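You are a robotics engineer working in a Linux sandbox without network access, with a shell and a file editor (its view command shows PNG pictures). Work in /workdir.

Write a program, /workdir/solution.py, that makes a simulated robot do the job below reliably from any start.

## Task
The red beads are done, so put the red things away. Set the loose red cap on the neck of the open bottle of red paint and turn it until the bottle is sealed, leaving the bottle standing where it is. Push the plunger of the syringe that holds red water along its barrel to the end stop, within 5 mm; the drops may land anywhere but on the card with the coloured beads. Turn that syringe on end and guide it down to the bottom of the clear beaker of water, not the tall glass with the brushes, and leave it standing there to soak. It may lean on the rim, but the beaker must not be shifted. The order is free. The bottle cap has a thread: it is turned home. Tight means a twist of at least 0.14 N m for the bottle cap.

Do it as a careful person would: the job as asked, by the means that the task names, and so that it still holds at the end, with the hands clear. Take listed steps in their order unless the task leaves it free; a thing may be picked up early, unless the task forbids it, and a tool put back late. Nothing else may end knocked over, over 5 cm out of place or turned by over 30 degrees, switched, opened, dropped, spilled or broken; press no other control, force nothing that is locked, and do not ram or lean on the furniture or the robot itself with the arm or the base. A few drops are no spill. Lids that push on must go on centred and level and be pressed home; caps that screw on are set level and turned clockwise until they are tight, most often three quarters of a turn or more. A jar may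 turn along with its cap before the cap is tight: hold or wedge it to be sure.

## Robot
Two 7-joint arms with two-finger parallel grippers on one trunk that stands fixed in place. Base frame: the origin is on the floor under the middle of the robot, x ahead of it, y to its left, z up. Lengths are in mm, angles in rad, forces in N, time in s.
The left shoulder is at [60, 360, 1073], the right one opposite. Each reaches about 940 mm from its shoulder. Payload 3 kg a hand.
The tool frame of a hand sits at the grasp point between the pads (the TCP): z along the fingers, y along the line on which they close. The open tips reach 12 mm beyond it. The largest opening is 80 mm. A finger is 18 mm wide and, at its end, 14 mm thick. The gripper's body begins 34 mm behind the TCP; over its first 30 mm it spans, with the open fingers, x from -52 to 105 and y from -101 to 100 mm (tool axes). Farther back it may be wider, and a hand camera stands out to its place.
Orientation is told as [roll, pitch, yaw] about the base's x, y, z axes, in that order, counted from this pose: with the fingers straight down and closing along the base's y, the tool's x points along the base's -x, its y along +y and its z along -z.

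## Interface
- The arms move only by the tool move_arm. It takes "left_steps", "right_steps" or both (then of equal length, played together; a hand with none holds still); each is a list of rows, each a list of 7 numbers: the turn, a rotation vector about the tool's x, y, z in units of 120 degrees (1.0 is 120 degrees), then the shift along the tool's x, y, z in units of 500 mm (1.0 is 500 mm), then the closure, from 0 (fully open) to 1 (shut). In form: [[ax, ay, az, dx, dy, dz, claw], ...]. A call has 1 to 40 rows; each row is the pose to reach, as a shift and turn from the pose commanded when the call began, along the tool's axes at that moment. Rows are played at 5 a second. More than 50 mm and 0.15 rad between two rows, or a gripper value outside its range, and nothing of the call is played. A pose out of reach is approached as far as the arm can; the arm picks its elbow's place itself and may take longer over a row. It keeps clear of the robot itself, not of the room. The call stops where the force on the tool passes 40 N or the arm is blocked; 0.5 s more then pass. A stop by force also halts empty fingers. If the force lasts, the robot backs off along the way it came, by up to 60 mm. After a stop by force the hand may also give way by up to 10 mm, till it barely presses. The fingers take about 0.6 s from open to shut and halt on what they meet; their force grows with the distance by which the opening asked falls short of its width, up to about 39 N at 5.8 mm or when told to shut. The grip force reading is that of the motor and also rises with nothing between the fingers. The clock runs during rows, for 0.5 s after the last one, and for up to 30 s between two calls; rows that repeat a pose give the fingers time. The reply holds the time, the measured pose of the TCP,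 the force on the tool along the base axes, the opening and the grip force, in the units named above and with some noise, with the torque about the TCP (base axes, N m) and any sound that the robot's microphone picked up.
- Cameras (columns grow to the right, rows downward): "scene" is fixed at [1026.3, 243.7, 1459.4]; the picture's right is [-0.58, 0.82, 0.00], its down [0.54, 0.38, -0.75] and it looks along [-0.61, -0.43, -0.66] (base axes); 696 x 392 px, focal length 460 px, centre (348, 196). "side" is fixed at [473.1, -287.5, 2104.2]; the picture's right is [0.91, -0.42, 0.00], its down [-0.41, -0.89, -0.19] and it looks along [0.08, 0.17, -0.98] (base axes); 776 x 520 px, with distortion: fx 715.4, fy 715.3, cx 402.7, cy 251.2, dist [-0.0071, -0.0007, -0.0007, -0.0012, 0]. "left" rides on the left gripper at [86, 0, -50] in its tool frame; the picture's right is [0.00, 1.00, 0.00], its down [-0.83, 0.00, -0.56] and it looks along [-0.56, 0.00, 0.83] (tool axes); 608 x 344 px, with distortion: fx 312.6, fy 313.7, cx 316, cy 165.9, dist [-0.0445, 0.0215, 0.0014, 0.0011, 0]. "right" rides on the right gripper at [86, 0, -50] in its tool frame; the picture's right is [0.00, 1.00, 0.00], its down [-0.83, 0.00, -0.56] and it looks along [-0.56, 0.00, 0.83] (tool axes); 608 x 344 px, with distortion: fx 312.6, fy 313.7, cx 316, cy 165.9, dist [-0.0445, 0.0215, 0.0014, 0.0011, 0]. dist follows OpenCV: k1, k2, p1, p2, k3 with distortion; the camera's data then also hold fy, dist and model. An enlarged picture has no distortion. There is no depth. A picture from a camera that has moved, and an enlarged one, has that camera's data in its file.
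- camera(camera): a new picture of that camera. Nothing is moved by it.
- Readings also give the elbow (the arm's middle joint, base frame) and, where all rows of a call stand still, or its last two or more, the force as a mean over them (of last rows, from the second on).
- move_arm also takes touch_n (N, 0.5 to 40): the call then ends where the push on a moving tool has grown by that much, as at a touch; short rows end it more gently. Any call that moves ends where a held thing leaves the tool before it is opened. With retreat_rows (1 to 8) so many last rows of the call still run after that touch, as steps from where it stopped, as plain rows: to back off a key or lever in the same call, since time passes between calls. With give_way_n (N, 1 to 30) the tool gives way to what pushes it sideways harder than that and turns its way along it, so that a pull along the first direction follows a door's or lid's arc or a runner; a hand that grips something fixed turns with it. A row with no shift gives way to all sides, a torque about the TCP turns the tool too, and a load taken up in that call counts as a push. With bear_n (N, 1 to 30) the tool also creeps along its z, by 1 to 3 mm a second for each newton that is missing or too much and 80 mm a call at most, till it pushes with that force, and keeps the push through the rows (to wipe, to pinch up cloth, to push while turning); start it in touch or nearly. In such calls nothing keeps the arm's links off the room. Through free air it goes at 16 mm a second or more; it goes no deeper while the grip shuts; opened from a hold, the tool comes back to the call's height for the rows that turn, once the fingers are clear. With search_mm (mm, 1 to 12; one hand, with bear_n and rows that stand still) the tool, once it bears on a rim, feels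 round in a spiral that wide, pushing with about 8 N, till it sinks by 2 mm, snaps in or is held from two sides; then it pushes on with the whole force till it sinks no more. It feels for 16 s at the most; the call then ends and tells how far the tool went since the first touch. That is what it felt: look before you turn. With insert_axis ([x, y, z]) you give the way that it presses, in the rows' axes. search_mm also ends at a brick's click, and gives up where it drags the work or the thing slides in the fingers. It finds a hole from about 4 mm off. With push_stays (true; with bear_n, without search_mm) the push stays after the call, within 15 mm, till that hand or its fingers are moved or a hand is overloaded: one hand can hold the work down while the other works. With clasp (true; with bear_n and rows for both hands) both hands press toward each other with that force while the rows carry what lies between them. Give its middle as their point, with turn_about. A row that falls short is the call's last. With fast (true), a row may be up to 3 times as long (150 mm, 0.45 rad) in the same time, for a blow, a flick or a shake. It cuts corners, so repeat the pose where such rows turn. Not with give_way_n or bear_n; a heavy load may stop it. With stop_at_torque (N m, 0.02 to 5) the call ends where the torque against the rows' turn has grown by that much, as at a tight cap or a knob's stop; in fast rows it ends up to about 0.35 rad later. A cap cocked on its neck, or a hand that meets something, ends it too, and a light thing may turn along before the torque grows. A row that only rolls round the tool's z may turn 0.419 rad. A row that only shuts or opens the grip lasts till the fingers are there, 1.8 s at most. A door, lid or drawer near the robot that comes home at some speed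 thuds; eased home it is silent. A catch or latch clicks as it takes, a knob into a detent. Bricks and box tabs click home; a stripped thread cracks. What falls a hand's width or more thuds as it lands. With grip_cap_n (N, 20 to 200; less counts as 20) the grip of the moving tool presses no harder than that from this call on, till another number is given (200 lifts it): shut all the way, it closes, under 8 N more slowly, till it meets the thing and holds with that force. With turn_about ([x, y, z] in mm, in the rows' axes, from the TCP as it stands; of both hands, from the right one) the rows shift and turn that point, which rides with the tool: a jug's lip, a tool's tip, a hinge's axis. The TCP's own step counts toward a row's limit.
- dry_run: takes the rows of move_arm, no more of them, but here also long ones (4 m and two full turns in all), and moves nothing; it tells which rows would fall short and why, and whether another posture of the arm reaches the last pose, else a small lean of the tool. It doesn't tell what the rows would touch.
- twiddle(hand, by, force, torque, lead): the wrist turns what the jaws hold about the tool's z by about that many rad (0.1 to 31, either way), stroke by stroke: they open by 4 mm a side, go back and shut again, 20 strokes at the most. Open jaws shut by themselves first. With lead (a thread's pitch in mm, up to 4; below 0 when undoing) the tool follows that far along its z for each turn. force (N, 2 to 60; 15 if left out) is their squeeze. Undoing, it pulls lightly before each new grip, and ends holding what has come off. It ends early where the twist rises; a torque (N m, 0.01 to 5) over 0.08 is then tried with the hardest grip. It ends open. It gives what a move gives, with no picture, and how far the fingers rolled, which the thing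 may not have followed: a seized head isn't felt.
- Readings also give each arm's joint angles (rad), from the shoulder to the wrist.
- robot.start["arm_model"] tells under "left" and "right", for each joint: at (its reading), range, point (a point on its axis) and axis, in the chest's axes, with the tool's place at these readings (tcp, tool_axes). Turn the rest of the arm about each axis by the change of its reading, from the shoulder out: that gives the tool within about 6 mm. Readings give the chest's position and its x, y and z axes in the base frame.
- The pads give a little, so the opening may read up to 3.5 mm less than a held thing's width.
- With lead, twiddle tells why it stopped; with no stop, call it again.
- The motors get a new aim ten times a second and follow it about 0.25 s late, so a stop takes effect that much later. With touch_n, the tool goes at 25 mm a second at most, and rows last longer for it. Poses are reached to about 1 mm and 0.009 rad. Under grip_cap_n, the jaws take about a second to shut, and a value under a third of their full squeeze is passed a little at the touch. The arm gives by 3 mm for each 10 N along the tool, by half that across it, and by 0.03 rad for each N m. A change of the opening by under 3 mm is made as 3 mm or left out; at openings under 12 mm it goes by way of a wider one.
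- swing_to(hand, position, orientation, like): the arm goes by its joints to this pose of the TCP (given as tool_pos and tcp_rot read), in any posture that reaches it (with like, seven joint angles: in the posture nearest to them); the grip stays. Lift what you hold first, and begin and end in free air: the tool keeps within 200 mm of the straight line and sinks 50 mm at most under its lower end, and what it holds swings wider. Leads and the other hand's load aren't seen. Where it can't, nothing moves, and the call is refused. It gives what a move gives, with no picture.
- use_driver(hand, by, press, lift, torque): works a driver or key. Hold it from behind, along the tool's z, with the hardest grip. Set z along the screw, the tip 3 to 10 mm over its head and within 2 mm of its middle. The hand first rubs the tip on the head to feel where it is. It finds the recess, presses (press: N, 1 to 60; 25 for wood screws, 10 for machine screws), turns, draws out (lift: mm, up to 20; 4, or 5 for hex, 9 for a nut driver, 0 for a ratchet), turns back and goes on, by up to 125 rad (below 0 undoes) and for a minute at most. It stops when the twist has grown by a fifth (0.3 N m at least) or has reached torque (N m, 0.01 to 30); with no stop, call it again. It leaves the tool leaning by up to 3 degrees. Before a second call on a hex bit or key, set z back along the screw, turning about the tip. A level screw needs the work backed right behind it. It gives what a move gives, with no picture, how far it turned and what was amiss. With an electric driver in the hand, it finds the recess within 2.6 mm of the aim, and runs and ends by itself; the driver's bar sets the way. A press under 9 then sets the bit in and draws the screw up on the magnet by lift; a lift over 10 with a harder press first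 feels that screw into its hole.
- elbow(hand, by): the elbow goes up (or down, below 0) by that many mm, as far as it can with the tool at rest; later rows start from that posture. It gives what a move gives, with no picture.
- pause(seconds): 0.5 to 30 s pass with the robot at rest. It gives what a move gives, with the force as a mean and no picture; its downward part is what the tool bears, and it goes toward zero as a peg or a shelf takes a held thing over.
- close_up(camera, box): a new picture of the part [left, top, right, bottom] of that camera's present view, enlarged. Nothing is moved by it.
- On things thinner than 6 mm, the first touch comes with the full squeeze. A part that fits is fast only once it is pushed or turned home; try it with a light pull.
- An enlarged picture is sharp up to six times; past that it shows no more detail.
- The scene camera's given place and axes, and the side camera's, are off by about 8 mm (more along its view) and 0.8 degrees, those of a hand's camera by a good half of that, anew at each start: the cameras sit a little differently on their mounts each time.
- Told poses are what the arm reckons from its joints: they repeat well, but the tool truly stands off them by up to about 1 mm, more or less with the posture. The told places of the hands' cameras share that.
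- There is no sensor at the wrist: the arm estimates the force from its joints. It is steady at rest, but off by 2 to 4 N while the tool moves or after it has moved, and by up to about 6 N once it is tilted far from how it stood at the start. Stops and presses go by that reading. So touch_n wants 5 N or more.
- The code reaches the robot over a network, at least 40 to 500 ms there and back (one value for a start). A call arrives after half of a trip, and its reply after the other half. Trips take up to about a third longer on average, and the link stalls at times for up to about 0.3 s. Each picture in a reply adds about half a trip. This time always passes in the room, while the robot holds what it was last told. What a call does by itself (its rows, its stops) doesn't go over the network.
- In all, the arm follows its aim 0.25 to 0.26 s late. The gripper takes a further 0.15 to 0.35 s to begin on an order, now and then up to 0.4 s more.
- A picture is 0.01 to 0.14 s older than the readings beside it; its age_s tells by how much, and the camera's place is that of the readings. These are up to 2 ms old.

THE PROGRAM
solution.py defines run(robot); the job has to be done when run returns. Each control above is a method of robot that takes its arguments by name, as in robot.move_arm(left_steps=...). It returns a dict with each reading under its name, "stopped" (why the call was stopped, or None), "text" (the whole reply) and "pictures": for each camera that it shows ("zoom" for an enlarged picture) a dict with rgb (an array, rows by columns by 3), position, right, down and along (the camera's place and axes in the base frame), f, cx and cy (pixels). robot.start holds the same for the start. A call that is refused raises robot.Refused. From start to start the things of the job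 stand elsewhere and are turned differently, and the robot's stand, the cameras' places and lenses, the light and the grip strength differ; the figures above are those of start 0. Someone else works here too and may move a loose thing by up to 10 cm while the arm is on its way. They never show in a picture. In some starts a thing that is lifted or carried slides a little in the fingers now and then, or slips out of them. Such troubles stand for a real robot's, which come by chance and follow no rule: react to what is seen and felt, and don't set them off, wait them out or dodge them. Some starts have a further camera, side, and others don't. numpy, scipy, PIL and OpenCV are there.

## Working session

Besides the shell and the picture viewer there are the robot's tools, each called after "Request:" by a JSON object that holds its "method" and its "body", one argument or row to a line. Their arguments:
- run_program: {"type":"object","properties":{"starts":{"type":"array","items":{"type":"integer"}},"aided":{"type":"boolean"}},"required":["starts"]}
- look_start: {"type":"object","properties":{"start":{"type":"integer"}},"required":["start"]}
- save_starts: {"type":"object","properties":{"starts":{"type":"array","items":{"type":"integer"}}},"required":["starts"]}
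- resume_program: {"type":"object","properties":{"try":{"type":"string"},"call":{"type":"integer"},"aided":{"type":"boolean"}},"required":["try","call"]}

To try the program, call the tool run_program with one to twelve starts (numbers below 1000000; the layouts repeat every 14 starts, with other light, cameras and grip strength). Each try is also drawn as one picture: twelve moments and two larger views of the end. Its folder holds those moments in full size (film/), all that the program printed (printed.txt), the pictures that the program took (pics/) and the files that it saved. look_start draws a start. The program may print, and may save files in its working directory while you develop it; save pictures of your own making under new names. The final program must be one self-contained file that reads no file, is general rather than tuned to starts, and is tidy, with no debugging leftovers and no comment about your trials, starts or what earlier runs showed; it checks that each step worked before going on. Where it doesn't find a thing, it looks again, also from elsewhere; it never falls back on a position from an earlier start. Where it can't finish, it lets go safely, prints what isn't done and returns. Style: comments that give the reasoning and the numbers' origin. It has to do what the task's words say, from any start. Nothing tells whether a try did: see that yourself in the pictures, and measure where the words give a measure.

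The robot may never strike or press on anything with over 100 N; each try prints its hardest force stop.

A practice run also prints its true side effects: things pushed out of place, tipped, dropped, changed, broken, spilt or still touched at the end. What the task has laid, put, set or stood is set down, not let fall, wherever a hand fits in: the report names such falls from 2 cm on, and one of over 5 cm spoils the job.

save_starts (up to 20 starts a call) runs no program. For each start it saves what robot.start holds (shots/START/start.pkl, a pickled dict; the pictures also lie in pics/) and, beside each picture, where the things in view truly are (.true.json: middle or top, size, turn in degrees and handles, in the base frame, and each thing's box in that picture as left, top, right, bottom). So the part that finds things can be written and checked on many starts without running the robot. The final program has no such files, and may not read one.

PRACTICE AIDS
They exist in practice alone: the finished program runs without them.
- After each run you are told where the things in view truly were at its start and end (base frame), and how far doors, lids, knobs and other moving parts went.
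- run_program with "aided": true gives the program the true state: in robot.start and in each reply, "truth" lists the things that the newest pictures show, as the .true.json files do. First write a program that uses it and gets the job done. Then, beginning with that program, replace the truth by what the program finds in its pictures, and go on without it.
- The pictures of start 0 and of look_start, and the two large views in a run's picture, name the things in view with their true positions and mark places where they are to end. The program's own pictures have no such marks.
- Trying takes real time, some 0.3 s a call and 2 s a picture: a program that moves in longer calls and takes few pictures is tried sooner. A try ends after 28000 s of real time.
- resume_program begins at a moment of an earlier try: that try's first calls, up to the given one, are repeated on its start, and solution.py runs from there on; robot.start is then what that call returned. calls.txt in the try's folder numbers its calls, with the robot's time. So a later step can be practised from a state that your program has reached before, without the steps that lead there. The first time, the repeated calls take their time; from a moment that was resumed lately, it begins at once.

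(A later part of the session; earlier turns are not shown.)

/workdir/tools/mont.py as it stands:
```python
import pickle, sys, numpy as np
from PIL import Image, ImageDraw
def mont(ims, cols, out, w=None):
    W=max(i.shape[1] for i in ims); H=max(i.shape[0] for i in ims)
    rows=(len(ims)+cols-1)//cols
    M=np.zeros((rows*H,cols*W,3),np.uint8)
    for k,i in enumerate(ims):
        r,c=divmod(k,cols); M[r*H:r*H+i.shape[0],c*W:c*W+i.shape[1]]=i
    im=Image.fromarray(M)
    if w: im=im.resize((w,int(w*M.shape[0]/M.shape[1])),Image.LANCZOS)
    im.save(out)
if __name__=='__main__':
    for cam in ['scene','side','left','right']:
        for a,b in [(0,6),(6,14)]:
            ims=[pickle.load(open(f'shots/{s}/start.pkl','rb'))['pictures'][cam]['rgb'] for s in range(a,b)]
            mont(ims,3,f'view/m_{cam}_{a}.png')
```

View /workdir/view/m_scene_6.png

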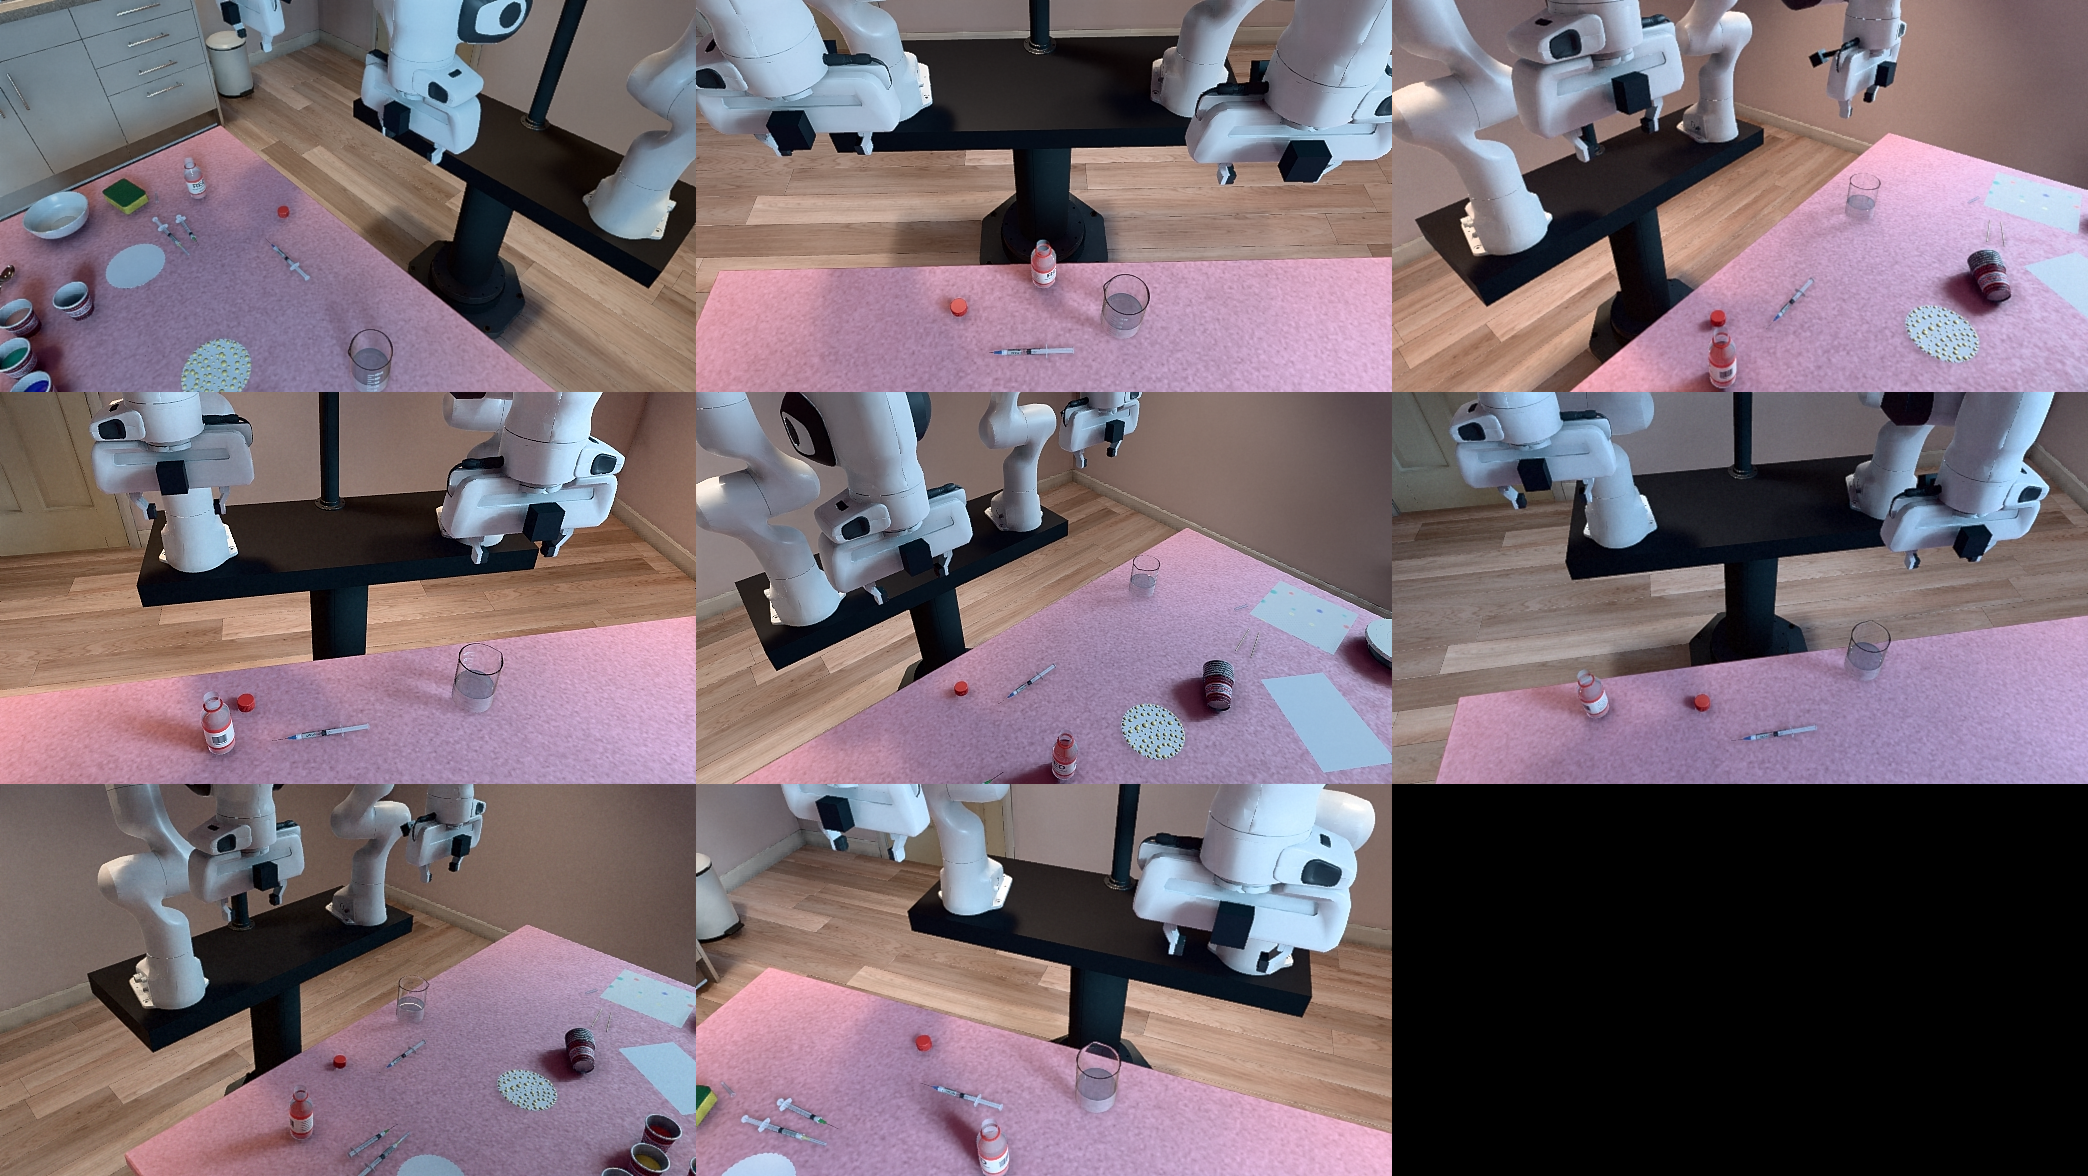

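View /workdir/view/m_right_6.png

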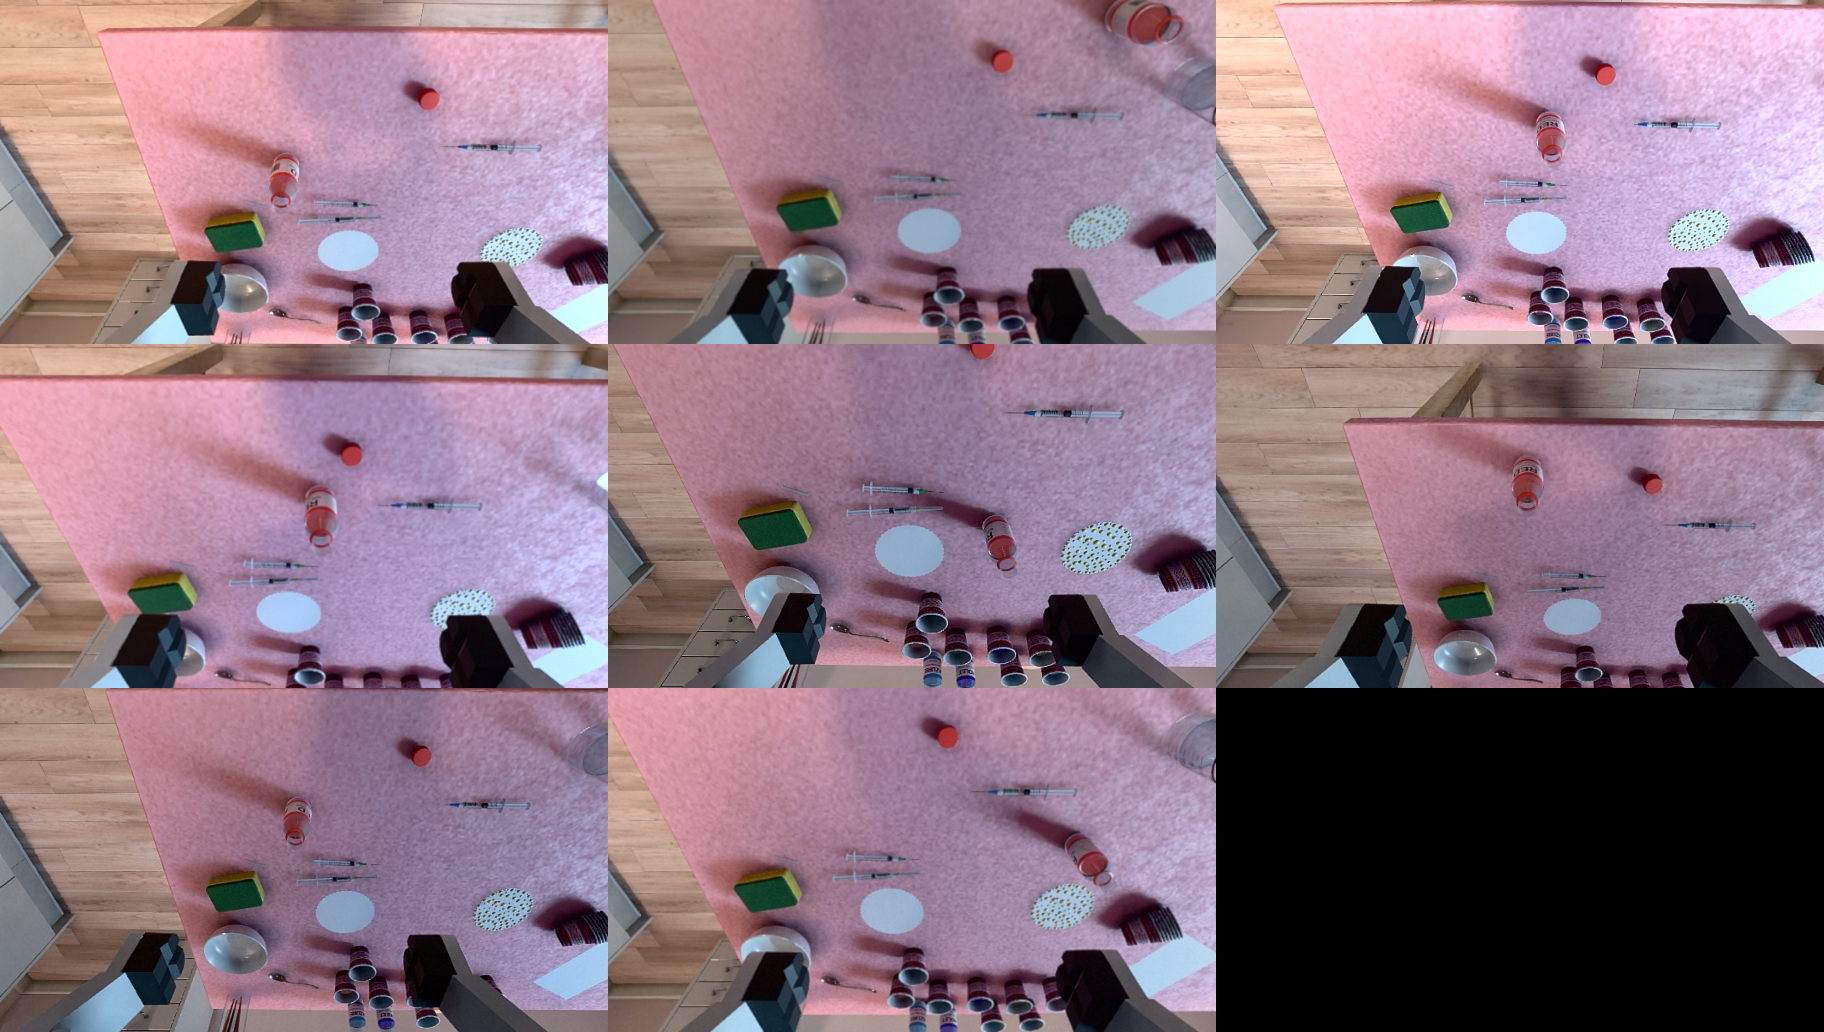

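View /workdir/view/m_left_6.png

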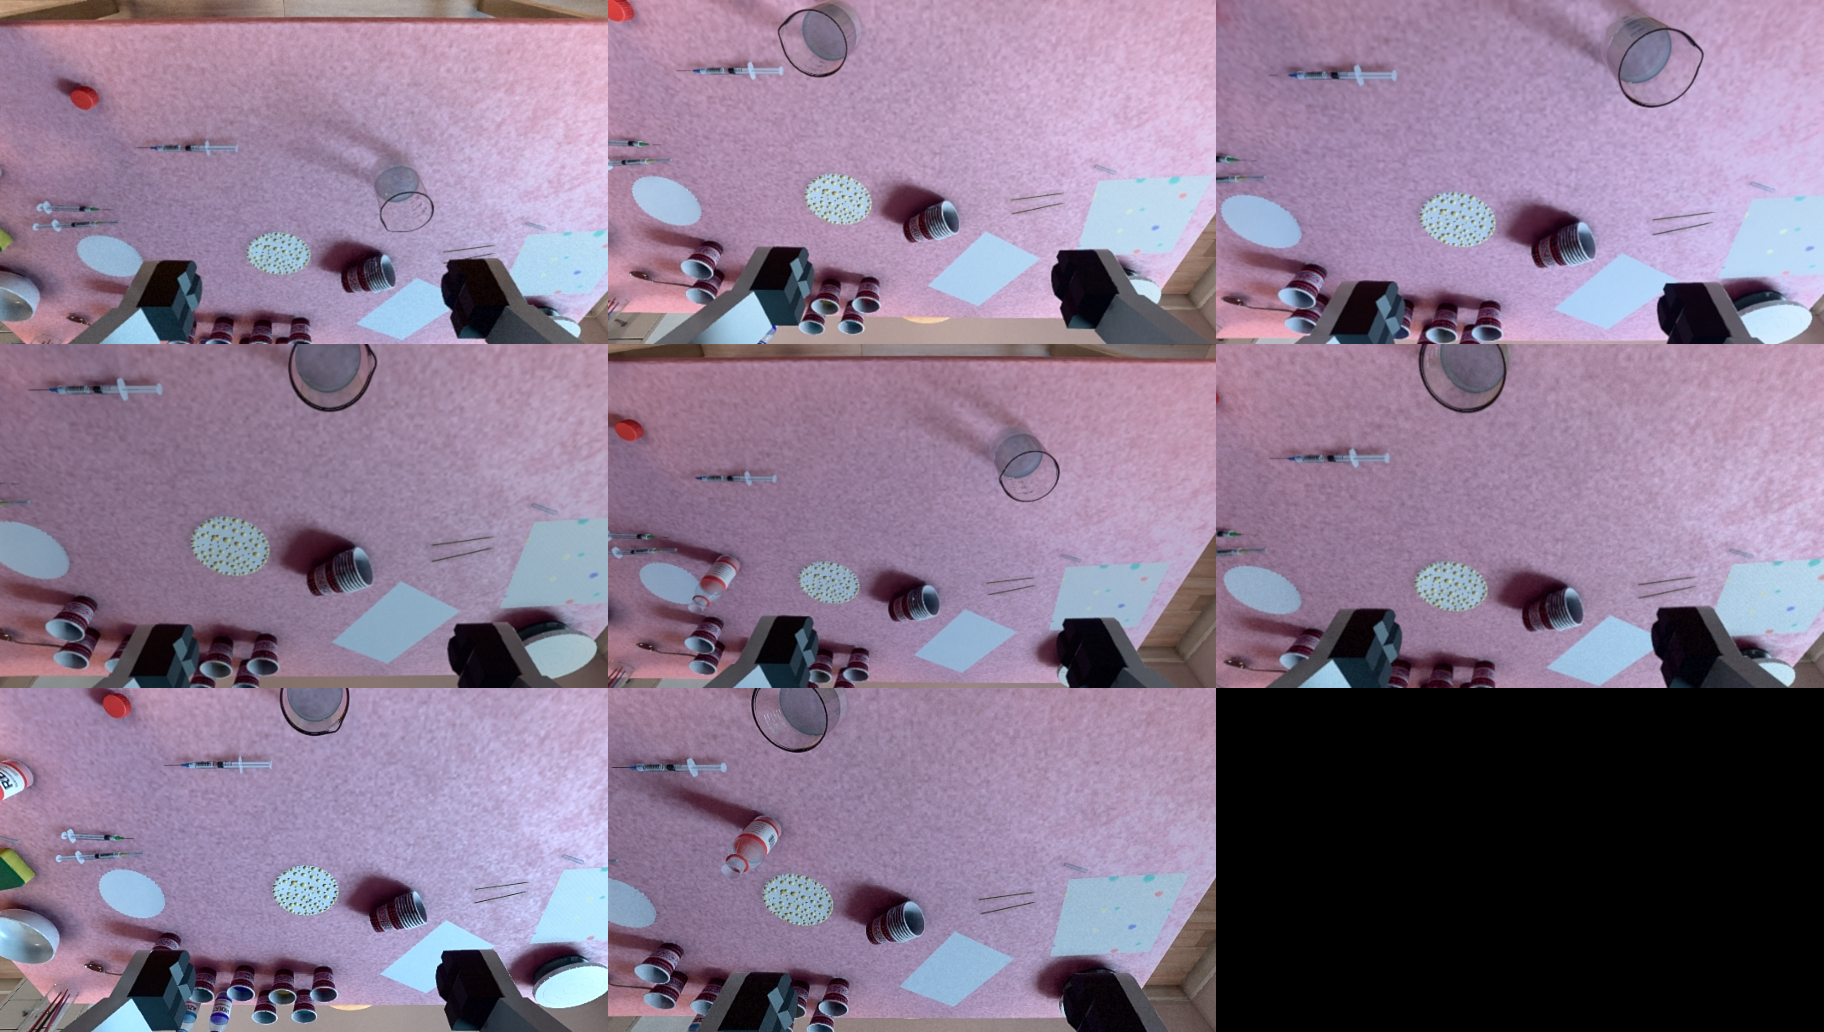

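```bash
cd /workdir; mkdir -p dev; cat > dev/base0.py <<'E'
import numpy as np, pickle, os, math
from scipy.spatial.transform import Rotation as Rot
R0=np.diag([-1.,1,-1])
def rpy2R(r): return Rot.from_euler('xyz',r).as_matrix()@R0
def R2rpy(R): return Rot.from_matrix(R@R0).as_euler('xyz')
def rv(v): return Rot.from_rotvec(v).as_matrix()
class Ex:
    def __init__(s,robot):
        s.r=robot; s.last=robot.start; s.n=0
        s.cmd={h:s.pose(h) for h in('left','right')}
        s.claw={h:1-s.last[h+'_grip_width']/80 for h in('left','right')}
        s.claw={h:min(1,max(0,v)) for h,v in s.claw.items()}
    def pose(s,h): return np.array(s.last[h+'_tool_pos'],float), rpy2R(s.last[h+'_tcp_rot'])
    def rows(s,h,p,R,claw,step=45,ang=0.14,n=None):
        p0,Ra=s.cmd[h]
        d=Ra.T@(np.array(p,float)-p0); w=Rot.from_matrix(Ra.T@R).as_rotvec()
        if n is None: n=max(1,math.ceil(np.linalg.norm(d)/step),math.ceil(np.linalg.norm(w)/ang))
        return [list(w*k/n/(2*np.pi/3))+list(d*k/n/500)+[claw] for k in range(1,n+1)]
    def go(s,h,p=None,R=None,claw=None,step=45,ang=0.14,hold=0,verbose=True,**kw):
        if p is None: p=s.cmd[h][0]
        if R is None: R=s.cmd[h][1]
        if claw is None: claw=s.claw[h]
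        s.claw[h]=claw
        rows=s.rows(h,p,R,claw,step,ang); rows+= [rows[-1]]*hold
        s.last=s.r.move_arm(**{h+'_steps':rows},**kw)
        s.cmd[h]=(np.array(p,float),R)
        if s.last['stopped'] or 'bear_n' in kw: s.cmd[h]=s.pose(h)
        if verbose: s.show(h)
        return s.last
    def show(s,h):
        L=s.last
        print(f"t={L['time']} {h} pos={L[h+'_tool_pos']} rot={L[h+'_tcp_rot']} F={L[h+'_force']} T={L[h+'_wrist_torque']} w={L[h+'_grip_width']} gf={L[h+'_grip_force']} stop={L['stopped']}")
    def truth(s,L=None):
        L=L or s.last
        t=L.get('truth')
        if isinstance(t,dict): t=t.get('things',t)
        return {x['name']:x for x in t} if t else {}
    def zoom(s,cam,p,half):
        pic=s.r.camera(camera=cam)['pictures'][cam]
        d=np.array(p,float)-pic['position']; z=d@pic['along']
        u=pic['cx']+pic['f']*(d@pic['right'])/z; v=pic['cy']+pic['f']*(d@pic['down'])/z
        H,W=pic['rgb'].shape[:2]
        hw=half*pic['f']/z; hh=hw*H/W
        return s.r.close_up(camera=cam,box=[max(0,u-hw),max(0,v-hh),min(W,u+hw),min(H,v+hh)])
E
cat > dev/e1.py <<'E'
def run(robot):
    e=Ex(robot)
    print(os.getcwd(), os.listdir('.'), os.path.exists('/workdir/dev'))
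    print(robot.start.keys()); print(robot.start.get('truth'))
    T=e.truth()
    syr=np.array(T['blue-hub syringe']['centre']); cap=np.array(T['bottle cap']['centre']); bot=np.array(T['bottle of red watercolour']['centre']); bk=np.array(T['lab beaker']['centre'])
    e.go('left',[400,300,1100],R0)
    print(e.last['text']); print(e.last.keys(), e.last['pictures'].keys())
    Rc=rv([0,0.595,0])@R0   # camera straight down
    def campose(c,R): return np.array(c,float)-R@np.array([86,0,-50.])
    e.go('right',campose(syr+[0,20,200],Rc),Rc)
    z=e.zoom('right',syr+[0,20,0],100); print(z['text']); print({k:(v if k!='rgb' else v.shape) for k,v in z['pictures']['zoom'].items()})
    e.zoom('right',syr+[0,-40,0],50)
    e.zoom('right',syr+[0,70,0],50)
    e.go('right',campose(cap+[-100,0,170],R0),R0)
    e.zoom('right',cap,40)
    e.go('right',campose(cap+[-100,0,270],R0),R0)
    e.go('right',campose(bot+[-130,0,230],R0),R0)
    e.zoom('right',bot+[0,0,20],100)
    Rb=rv([0,-0.6,0])@R0
    e.go('right',campose(bot+[-200,0,120],Rb),Rb)
    e.zoom('right',bot,120)
    e.zoom('right',bot+[0,0,45],40)
    e.go('left',campose(bk+[-130,0,250],R0),R0)
    e.zoom('left',bk,120)
    print(robot.pause(seconds=1)['text'])
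    print(robot.dry_run(left_steps=[[0,0,0,-1,0,0,0]])['text'])
E
cat dev/base0.py dev/e1.py > solution.py
```

```text
(no output)
```

Request:
{"method": "run_program", "body": {
  "starts": [0],
  "aided": true
}}

```text
start 0: the program ran to its end; ended at 21 s after 25 calls; force stops 0; side effects: none; picture: runs/002_start0/film.png
truly, at the start (base frame, mm): bottle of red watercolour middle [626.0, -417.0, 815.0], turned 133.0 degrees; blue-hub syringe plunger middle [750.0, -44.0, 767.0], slid to 30.6 (shut 0.0, open 53.0); blue-hub syringe middle [750.0, -106.0, 765.0], turned 0.0 degrees; lab beaker middle [688.0, 85.0, 807.0], turned 160.0 degrees; bottle cap middle [670.0, -200.0, 768.0], turned -90.0 degrees
truly, at the end (base frame, mm): bottle of red watercolour middle [626.0, -417.0, 815.0], turned 133.0 degrees; blue-hub syringe plunger middle [750.0, -44.0, 767.0], slid to 30.6 (shut 0.0, open 53.0); blue-hub syringe middle [750.0, -106.0, 765.0], turned 0.0 degrees; lab beaker middle [688.0, 85.0, 807.0], turned 160.0 degrees; bottle cap middle [670.0, -200.0, 768.0], turned -90.0 degrees; scalloped card middle [992.0, 35.0, 761.0], turned -115.0 degrees
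truly, parts that move: blue-hub syringe plunger slides from 0 (shut) to 53 (open) mm: 30.6 at the start, 30.6 to 30.6 on the way, 30.6 at the end; green-hub syringe plunger slides from 0 (shut) to 53 (open) mm: -0 at the start, -0 to -0 on the way, -0 at the end; yellow-hub syringe plunger slides from 0 (shut) to 53 (open) mm: 25.5 at the start, 25.5 to 25.5 on the way, 25.5 at the end
 1.0, 0.0002], [0.0001, -0.0002, 1.0]]
dict_keys(['stopped', 'text', 'time', 'left_tool_pos', 'left_tcp_rot', 'left_force', 'left_wrist_torque', 'left_grip_width', 'left_grip_force', 'left_joint angles', 'left_elbow', 'right_tool_pos', 'right_tcp_rot', 'right_force', 'right_wrist_torque', 'right_grip_width', 'right_grip_force', 'right_joint angles', 'right_elbow', "left joints allow a turn about the tool's z of", 'chest position', 'chest axes', 'truth', 'pictures']) dict_keys([])
t=5.0 right pos=[727.9, -137.8, 926.8] rot=[0.002, 0.473, 0.005] F=[0.6, -0.4, 1.0] T=[0.05, 0.05, 0.03] w=80.0 gf=0.1 stop=None
2.43 times; it has an f, cx and cy of its own
{'position': array([ 674.1, -138.5, 1011.2]), 'right': array([-3.5e-03,  1.0e+00, -3.0e-04]), 'down': array([0.9924, 0.0035, 0.1229]), 'along': array([ 1.229e-01,  2.000e-04, -9.924e-01]), 'f': 760.5, 'cx': 144.9, 'cy': 36.2, 'age_s': 0.042, 'rgb': (346, 608, 3)}
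t=8.6 right pos=[590.3, -252.0, 922.4] rot=[0.004, -0.122, 0.002] F=[0.4, 0.2, -1.5] T=[-0.04, 0.0, -0.03] w=80.0 gf=0.0 stop=None
t=10.3 right pos=[578.5, -251.3, 1021.9] rot=[0.004, -0.12, 0.0] F=[1.2, 0.4, -1.3] T=[-0.03, 0.11, 0.05] w=80.0 gf=0.0 stop=None
t=12.9 right pos=[504.7, -468.3, 1019.8] rot=[0.004, -0.12, 0.0] F=[-0.6, 0.8, -0.3] T=[-0.03, -0.06, 0.08] w=80.0 gf=0.0 stop=None
t=15.2 right pos=[454.7, -467.8, 960.4] rot=[0.002, -0.721, 0.0] F=[-0.6, 1.8, -1.4] T=[-0.11, 0.04, -0.05] w=80.0 gf=0.0 stop=None
t=18.4 left pos=[643.3, 84.9, 1007.4] rot=[0.002, 0.002, -0.002] F=[-0.9, 0.8, -0.9] T=[-0.04, -0.24, -0.15] w=80.0 gf=0.1 stop=None
time: 20.5
left_tool_pos: [643.3, 84.6, 1007.1]
left_tcp_rot: [0.0, 0.0, 0.0]
left_force: [-0.9, 0.8, -2.0]
left_mean force: [-0.96, 0.81, -1.99]
left_wrist_torque: [-0.01, -0.25, -0.05]
left_grip_width: 80.0
left_grip_force: 0.1
left_joint angles: [0.571, 0.353, -0.145, 1.765, 0.059, 1.03, 0.403]
left_elbow: [223.0, 270.1, 1341.1]
right_tool_pos: [454.6, -467.6, 960.5]
right_tcp_rot: [0.002, -0.721, 0.0]
right_force: [-1.2, 1.8, -0.9]
right_mean force: [-1.22, 1.75, -0.94]
right_wrist_torque: [-0.14, -0.07, -0.1]
right_grip_width: 80.0
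right_grip_force: 0.1
right_joint angles: [0.677, -0.443, -0.949, 3.03, 0.374, -0.346, -0.752]
right_elbow: [30.1, -469.8, 1379.0]
chest position: [0.1, 0.1, 1073.1]
chest axes: [[1.0, 0.0, 0.0], [0.0, 1.0, 0.0], [0.0, 0.0, 1.0]]
left hand would fall short: row 1 (row 1: the arm is stretched; short by 340.0 mm and 0.0 rad; no clear posture reaches the last pose from here)
```

```bash
cd /workdir; ls runs runs/002_start0 runs/002_start0/*/; cat runs/002_start0/printed.txt | head -40 | cut -c1-1500; cat runs/002_start0/calls.txt | cut -c1-200
```

```text
runs:
002_start0

runs/002_start0:
calls.txt
film
film.png
pics
printed.txt
solution.py

runs/002_start0/film/:
00_0s.png
01_0s.png
02_5s.png
03_5s.png
04_10s.png
05_10s.png
06_15s.png
07_15s.png
08_20s.png
09_20s.png
10_21s.png
11_21s.png

runs/002_start0/pics/:
000_left.json
000_left.png
000_right.json
000_right.png
000_scene.json
000_scene.png
000_side.json
000_side.png
003_right.json
003_right.png
005_zoom.json
005_zoom.png
006_right.json
006_right.png
007_zoom.json
007_zoom.png
008_right.json
008_right.png
009_zoom.json
009_zoom.png
011_right.json
011_right.png
012_zoom.json
012_zoom.png
016_right.json
016_right.png
017_zoom.json
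017_zoom.png
019_right.json
019_right.png
021_zoom.json
021_zoom.png
022_right.json
022_right.png
023_zoom.json
023_zoom.png
025_left.json
025_left.png
026_zoom.json
026_zoom.png
/workdir/runs/002_start0 ['.link', 'solution.py', 'printed.txt', 'pics'] True
dict_keys(['stopped', 'text', 'time', 'left_tool_pos', 'left_tcp_rot', 'left_force', 'left_wrist_torque', 'left_grip_width', 'left_grip_force', 'left_joint angles', 'left_elbow', 'right_tool_pos', 'right_tcp_rot', 'right_force', 'right_wrist_torque', 'right_grip_width', 'right_grip_force', 'right_joint angles', 'right_elbow', 'chest position', 'chest axes', 'truth', 'pictures', 'arm_model'])
[{'name': 'bottle of red watercolour', 'centre': [626.0, -417.0, 815.0], 'size': [42.0, 42.0, 110.0], 'yaw': 133.0, 'tilt': 0, 'foot_top_z': [760.0, 870.0]}, {'name': 'blue-hub syringe plunger', 'centre': [750.0, -44.0, 767.0], 'handles': [[750.0, -8.0, 767.0]], 'moves': 'slides', 'axis': [0.0, 1.0, 0.02], 'now': 30.6, 'shut_open': [0.0, 53.0]}, {'name': 'blue-hub syringe', 'centre': [750.0, -106.0, 765.0], 'size': [24.0, 13.0, 112.0], 'yaw': 0.0, 'tilt': 91, 'foot_top_z': [758.0, 773.0]}, {'name': 'lab beaker', 'centre': [688.0, 85.0, 807.0], 'size': [75.0, 71.0, 95.0], 'yaw': 160.0, 'tilt': 0, 'foot_top_z': [760.0, 855.0]}, {'name': 'bottle cap', 'centre': [670.0, -200.0, 768.0], 'size': [28.0, 28.0, 16.0], 'yaw': -90.0, 'tilt': 0, 'foot_top_z': [760.0, 776.0]}]
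t=2.0 left pos=[399.9, 299.9, 1099.6] rot=[-0.005, 0.002, -0.002] F=[-0.9, 1.9, -0.3] T=[-0.1, -0.23, 0.08] w=80.0 gf=0.0 stop=None
time: 2.0
left_tool_pos: [399.9, 299.9, 1099.6]
left_tcp_rot: [-0.005, 0.002, -0.002]
left_force: [-0.9, 1.9, -0.3]
left_wrist_torque: [-0.1, -0.23, 0.08]
left_grip_width: 80.0
left_grip_force: 0.0
left_joint angles: [0.454, -0.686, -0.244, 2.613, -0.159, 1.206, 0.318]
left_elbow: [-54.9, 438.1, 1368.2]
right_tool_pos: [477.4, -341.1, 1132.8]
right_tcp_rot: [0.0, -0.002, 0.0]
right_force: [-0.3, 0.0, -0.2]
right_wrist_torque: [0.03, -0.04, 0.05]
right_grip_width: 80.0
right_grip_force: 0.1
right_joint angles: [0.031, -0.438, 0.012, 2.36, 0.005, 1.218, 0.042]
right_elbow: [0.9, -361.1, 1394.0]
left joints allow a turn about the tool's z of: [4.887, -2.967]
chest position: [0.2, -0.1, 1073.1]
chest axes: [[1.0, 0.0001, -0.0001], [-0.0001, 1.0, 0.0002], [0.0001, -0.0002, 1.0]]
dict_keys(['stopped', 'text', 'time', 'left_tool_pos', 'left_tcp_rot', 'left_force', 'left_wrist_torque', 'left_grip_width', 'left_grip_force', 'left_joint angles', 'left_elbow', 'right_tool_pos', 'right_tcp_rot', 'right_force', 'right_wrist_torque', 'right_grip_width', 'right_grip_force', 'right_joint angles', 'right_elbow', "left joints allow a turn about the tool's z of", 'chest position', 'chest axes', 'truth', 'pictures']) dict_keys([])
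t=5.0 right pos=[727.9, -137.8, 926.8] rot=[0.002, 0.473, 0.005] F=[0.6, -0.4, 1.0] T=[0.05, 0.05, 0.03] w=80.0 gf=0.1 stop=None
2.43 times; it has an f, cx and cy of its own
{'position': array([ 674.1, -138.5, 1011.2]), 'right': array([-3.5e-03,  1.0e+00, -3.0e-04]), 'down': array([0.9924, 0.0035, 0.1229]), 'along': array([ 1.229e-01,  2.000e-04, -9.924e-01]), 'f': 760.5, 'cx': 144.9, 'cy': 36.2, 'age_s': 0.042, 'rgb': (346, 608, 3)}
t=8.6 right pos=[590.3, -252.0, 922.4] rot=[0.004, -0.122, 0.002] F=[0.4, 0.2, -1.5] T=[-0.04, 0.0, -0.03] w=80.0 gf=0.0 stop=None
t=10.3 right pos=[578.5, -251.3, 1021.9] rot=[0.004, -0.12, 0.0] F=[1.2, 0.4, -1.3] T=[-0.03, 0.11, 0.05] w=80.0 gf=0.0 stop=None
t=12.9 right pos=[504.7, -468.3, 1019.8] rot=[0.004, -0.12, 0.0] F=[-0.6, 0.8, -0.3] T=[-0.03, -0.06, 0.08] w=80.0 gf=0.0 stop=None
t=15.2 right pos=[454.7, -467.8, 960.4] rot=[0.002, -0.721, 0.0] F=[-0.6, 1.8, -1.4] T=[-0.11, 0.04, -0.05] w=80.0 gf=0.0 stop=None
t=18.4 left pos=[643.3, 84.9, 1007.4] rot=[0.002, 0.002, -0.002] F=[-0.9, 0.8, -0.9] T=[-0.04, -0.24, -0.15] w=80.0 gf=0.1 stop=None
time: 20.5
left_tool_pos: [643.3, 84.6, 1007.1]
left_tcp_rot: [0.0, 0.0, 0.0]
left_force: [-0.9, 0.8, -2.0]
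left_mean force: [-0.96, 0.81, -1.99]
left_wrist_torque: [-0.01, -0.25, -0.05]
left_grip_width: 80.0
1 2.0 s move_arm
2 5.0 s move_arm
3 5.1 s camera
4 5.4 s close_up
5 5.6 s camera
6 5.8 s close_up
7 6.1 s camera
8 6.3 s close_up
9 8.6 s move_arm
10 8.7 s camera
11 8.9 s close_up
12 10.3 s move_arm
13 12.9 s move_arm
14 13.0 s camera
15 13.3 s close_up
16 15.2 s move_arm
17 15.3 s camera
18 15.6 s close_up
19 15.8 s camera
20 16.0 s close_up
21 18.4 s move_arm
22 18.5 s camera
23 18.7 s close_up
24 20.5 s pause
25 20.6 s dry_run
```

View /workdir/runs/002_start0/film.png

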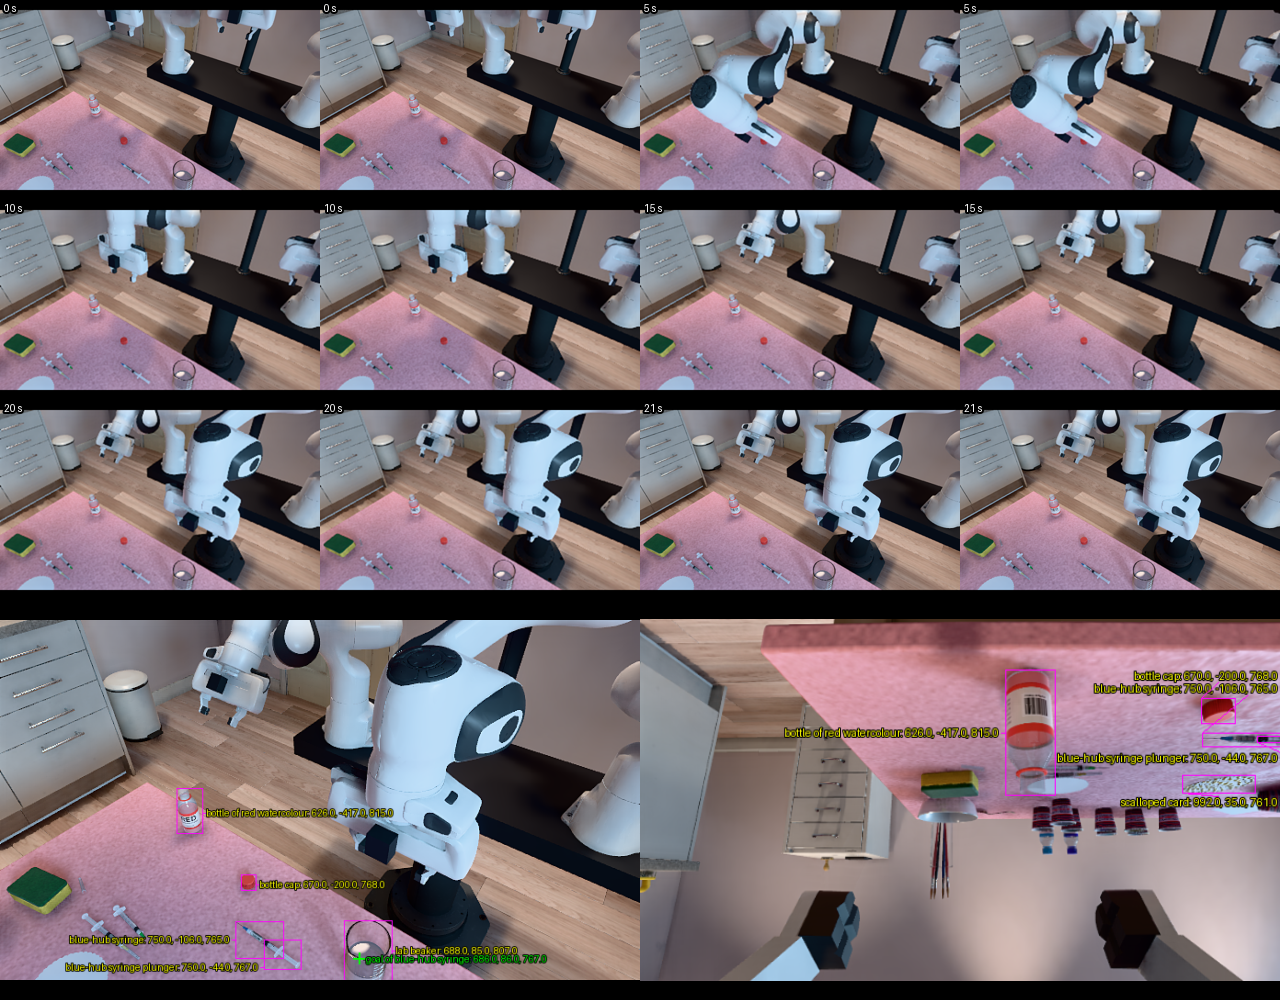

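```bash
cd /workdir; cat > tools/m.py <<'E'
import sys, numpy as np
from PIL import Image
sys.path.insert(0,'/workdir/tools')
from mont import mont
out=sys.argv[1]; cols=int(sys.argv[2])
mont([np.array(Image.open(f).convert('RGB')) for f in sys.argv[3:]],cols,out)
E
python3 tools/m.py view/a.png 3 runs/002_start0/pics/*zoom.png runs/002_start0/pics/025_left.png runs/002_start0/pics/016_right.png
```

```text
(no output)
```

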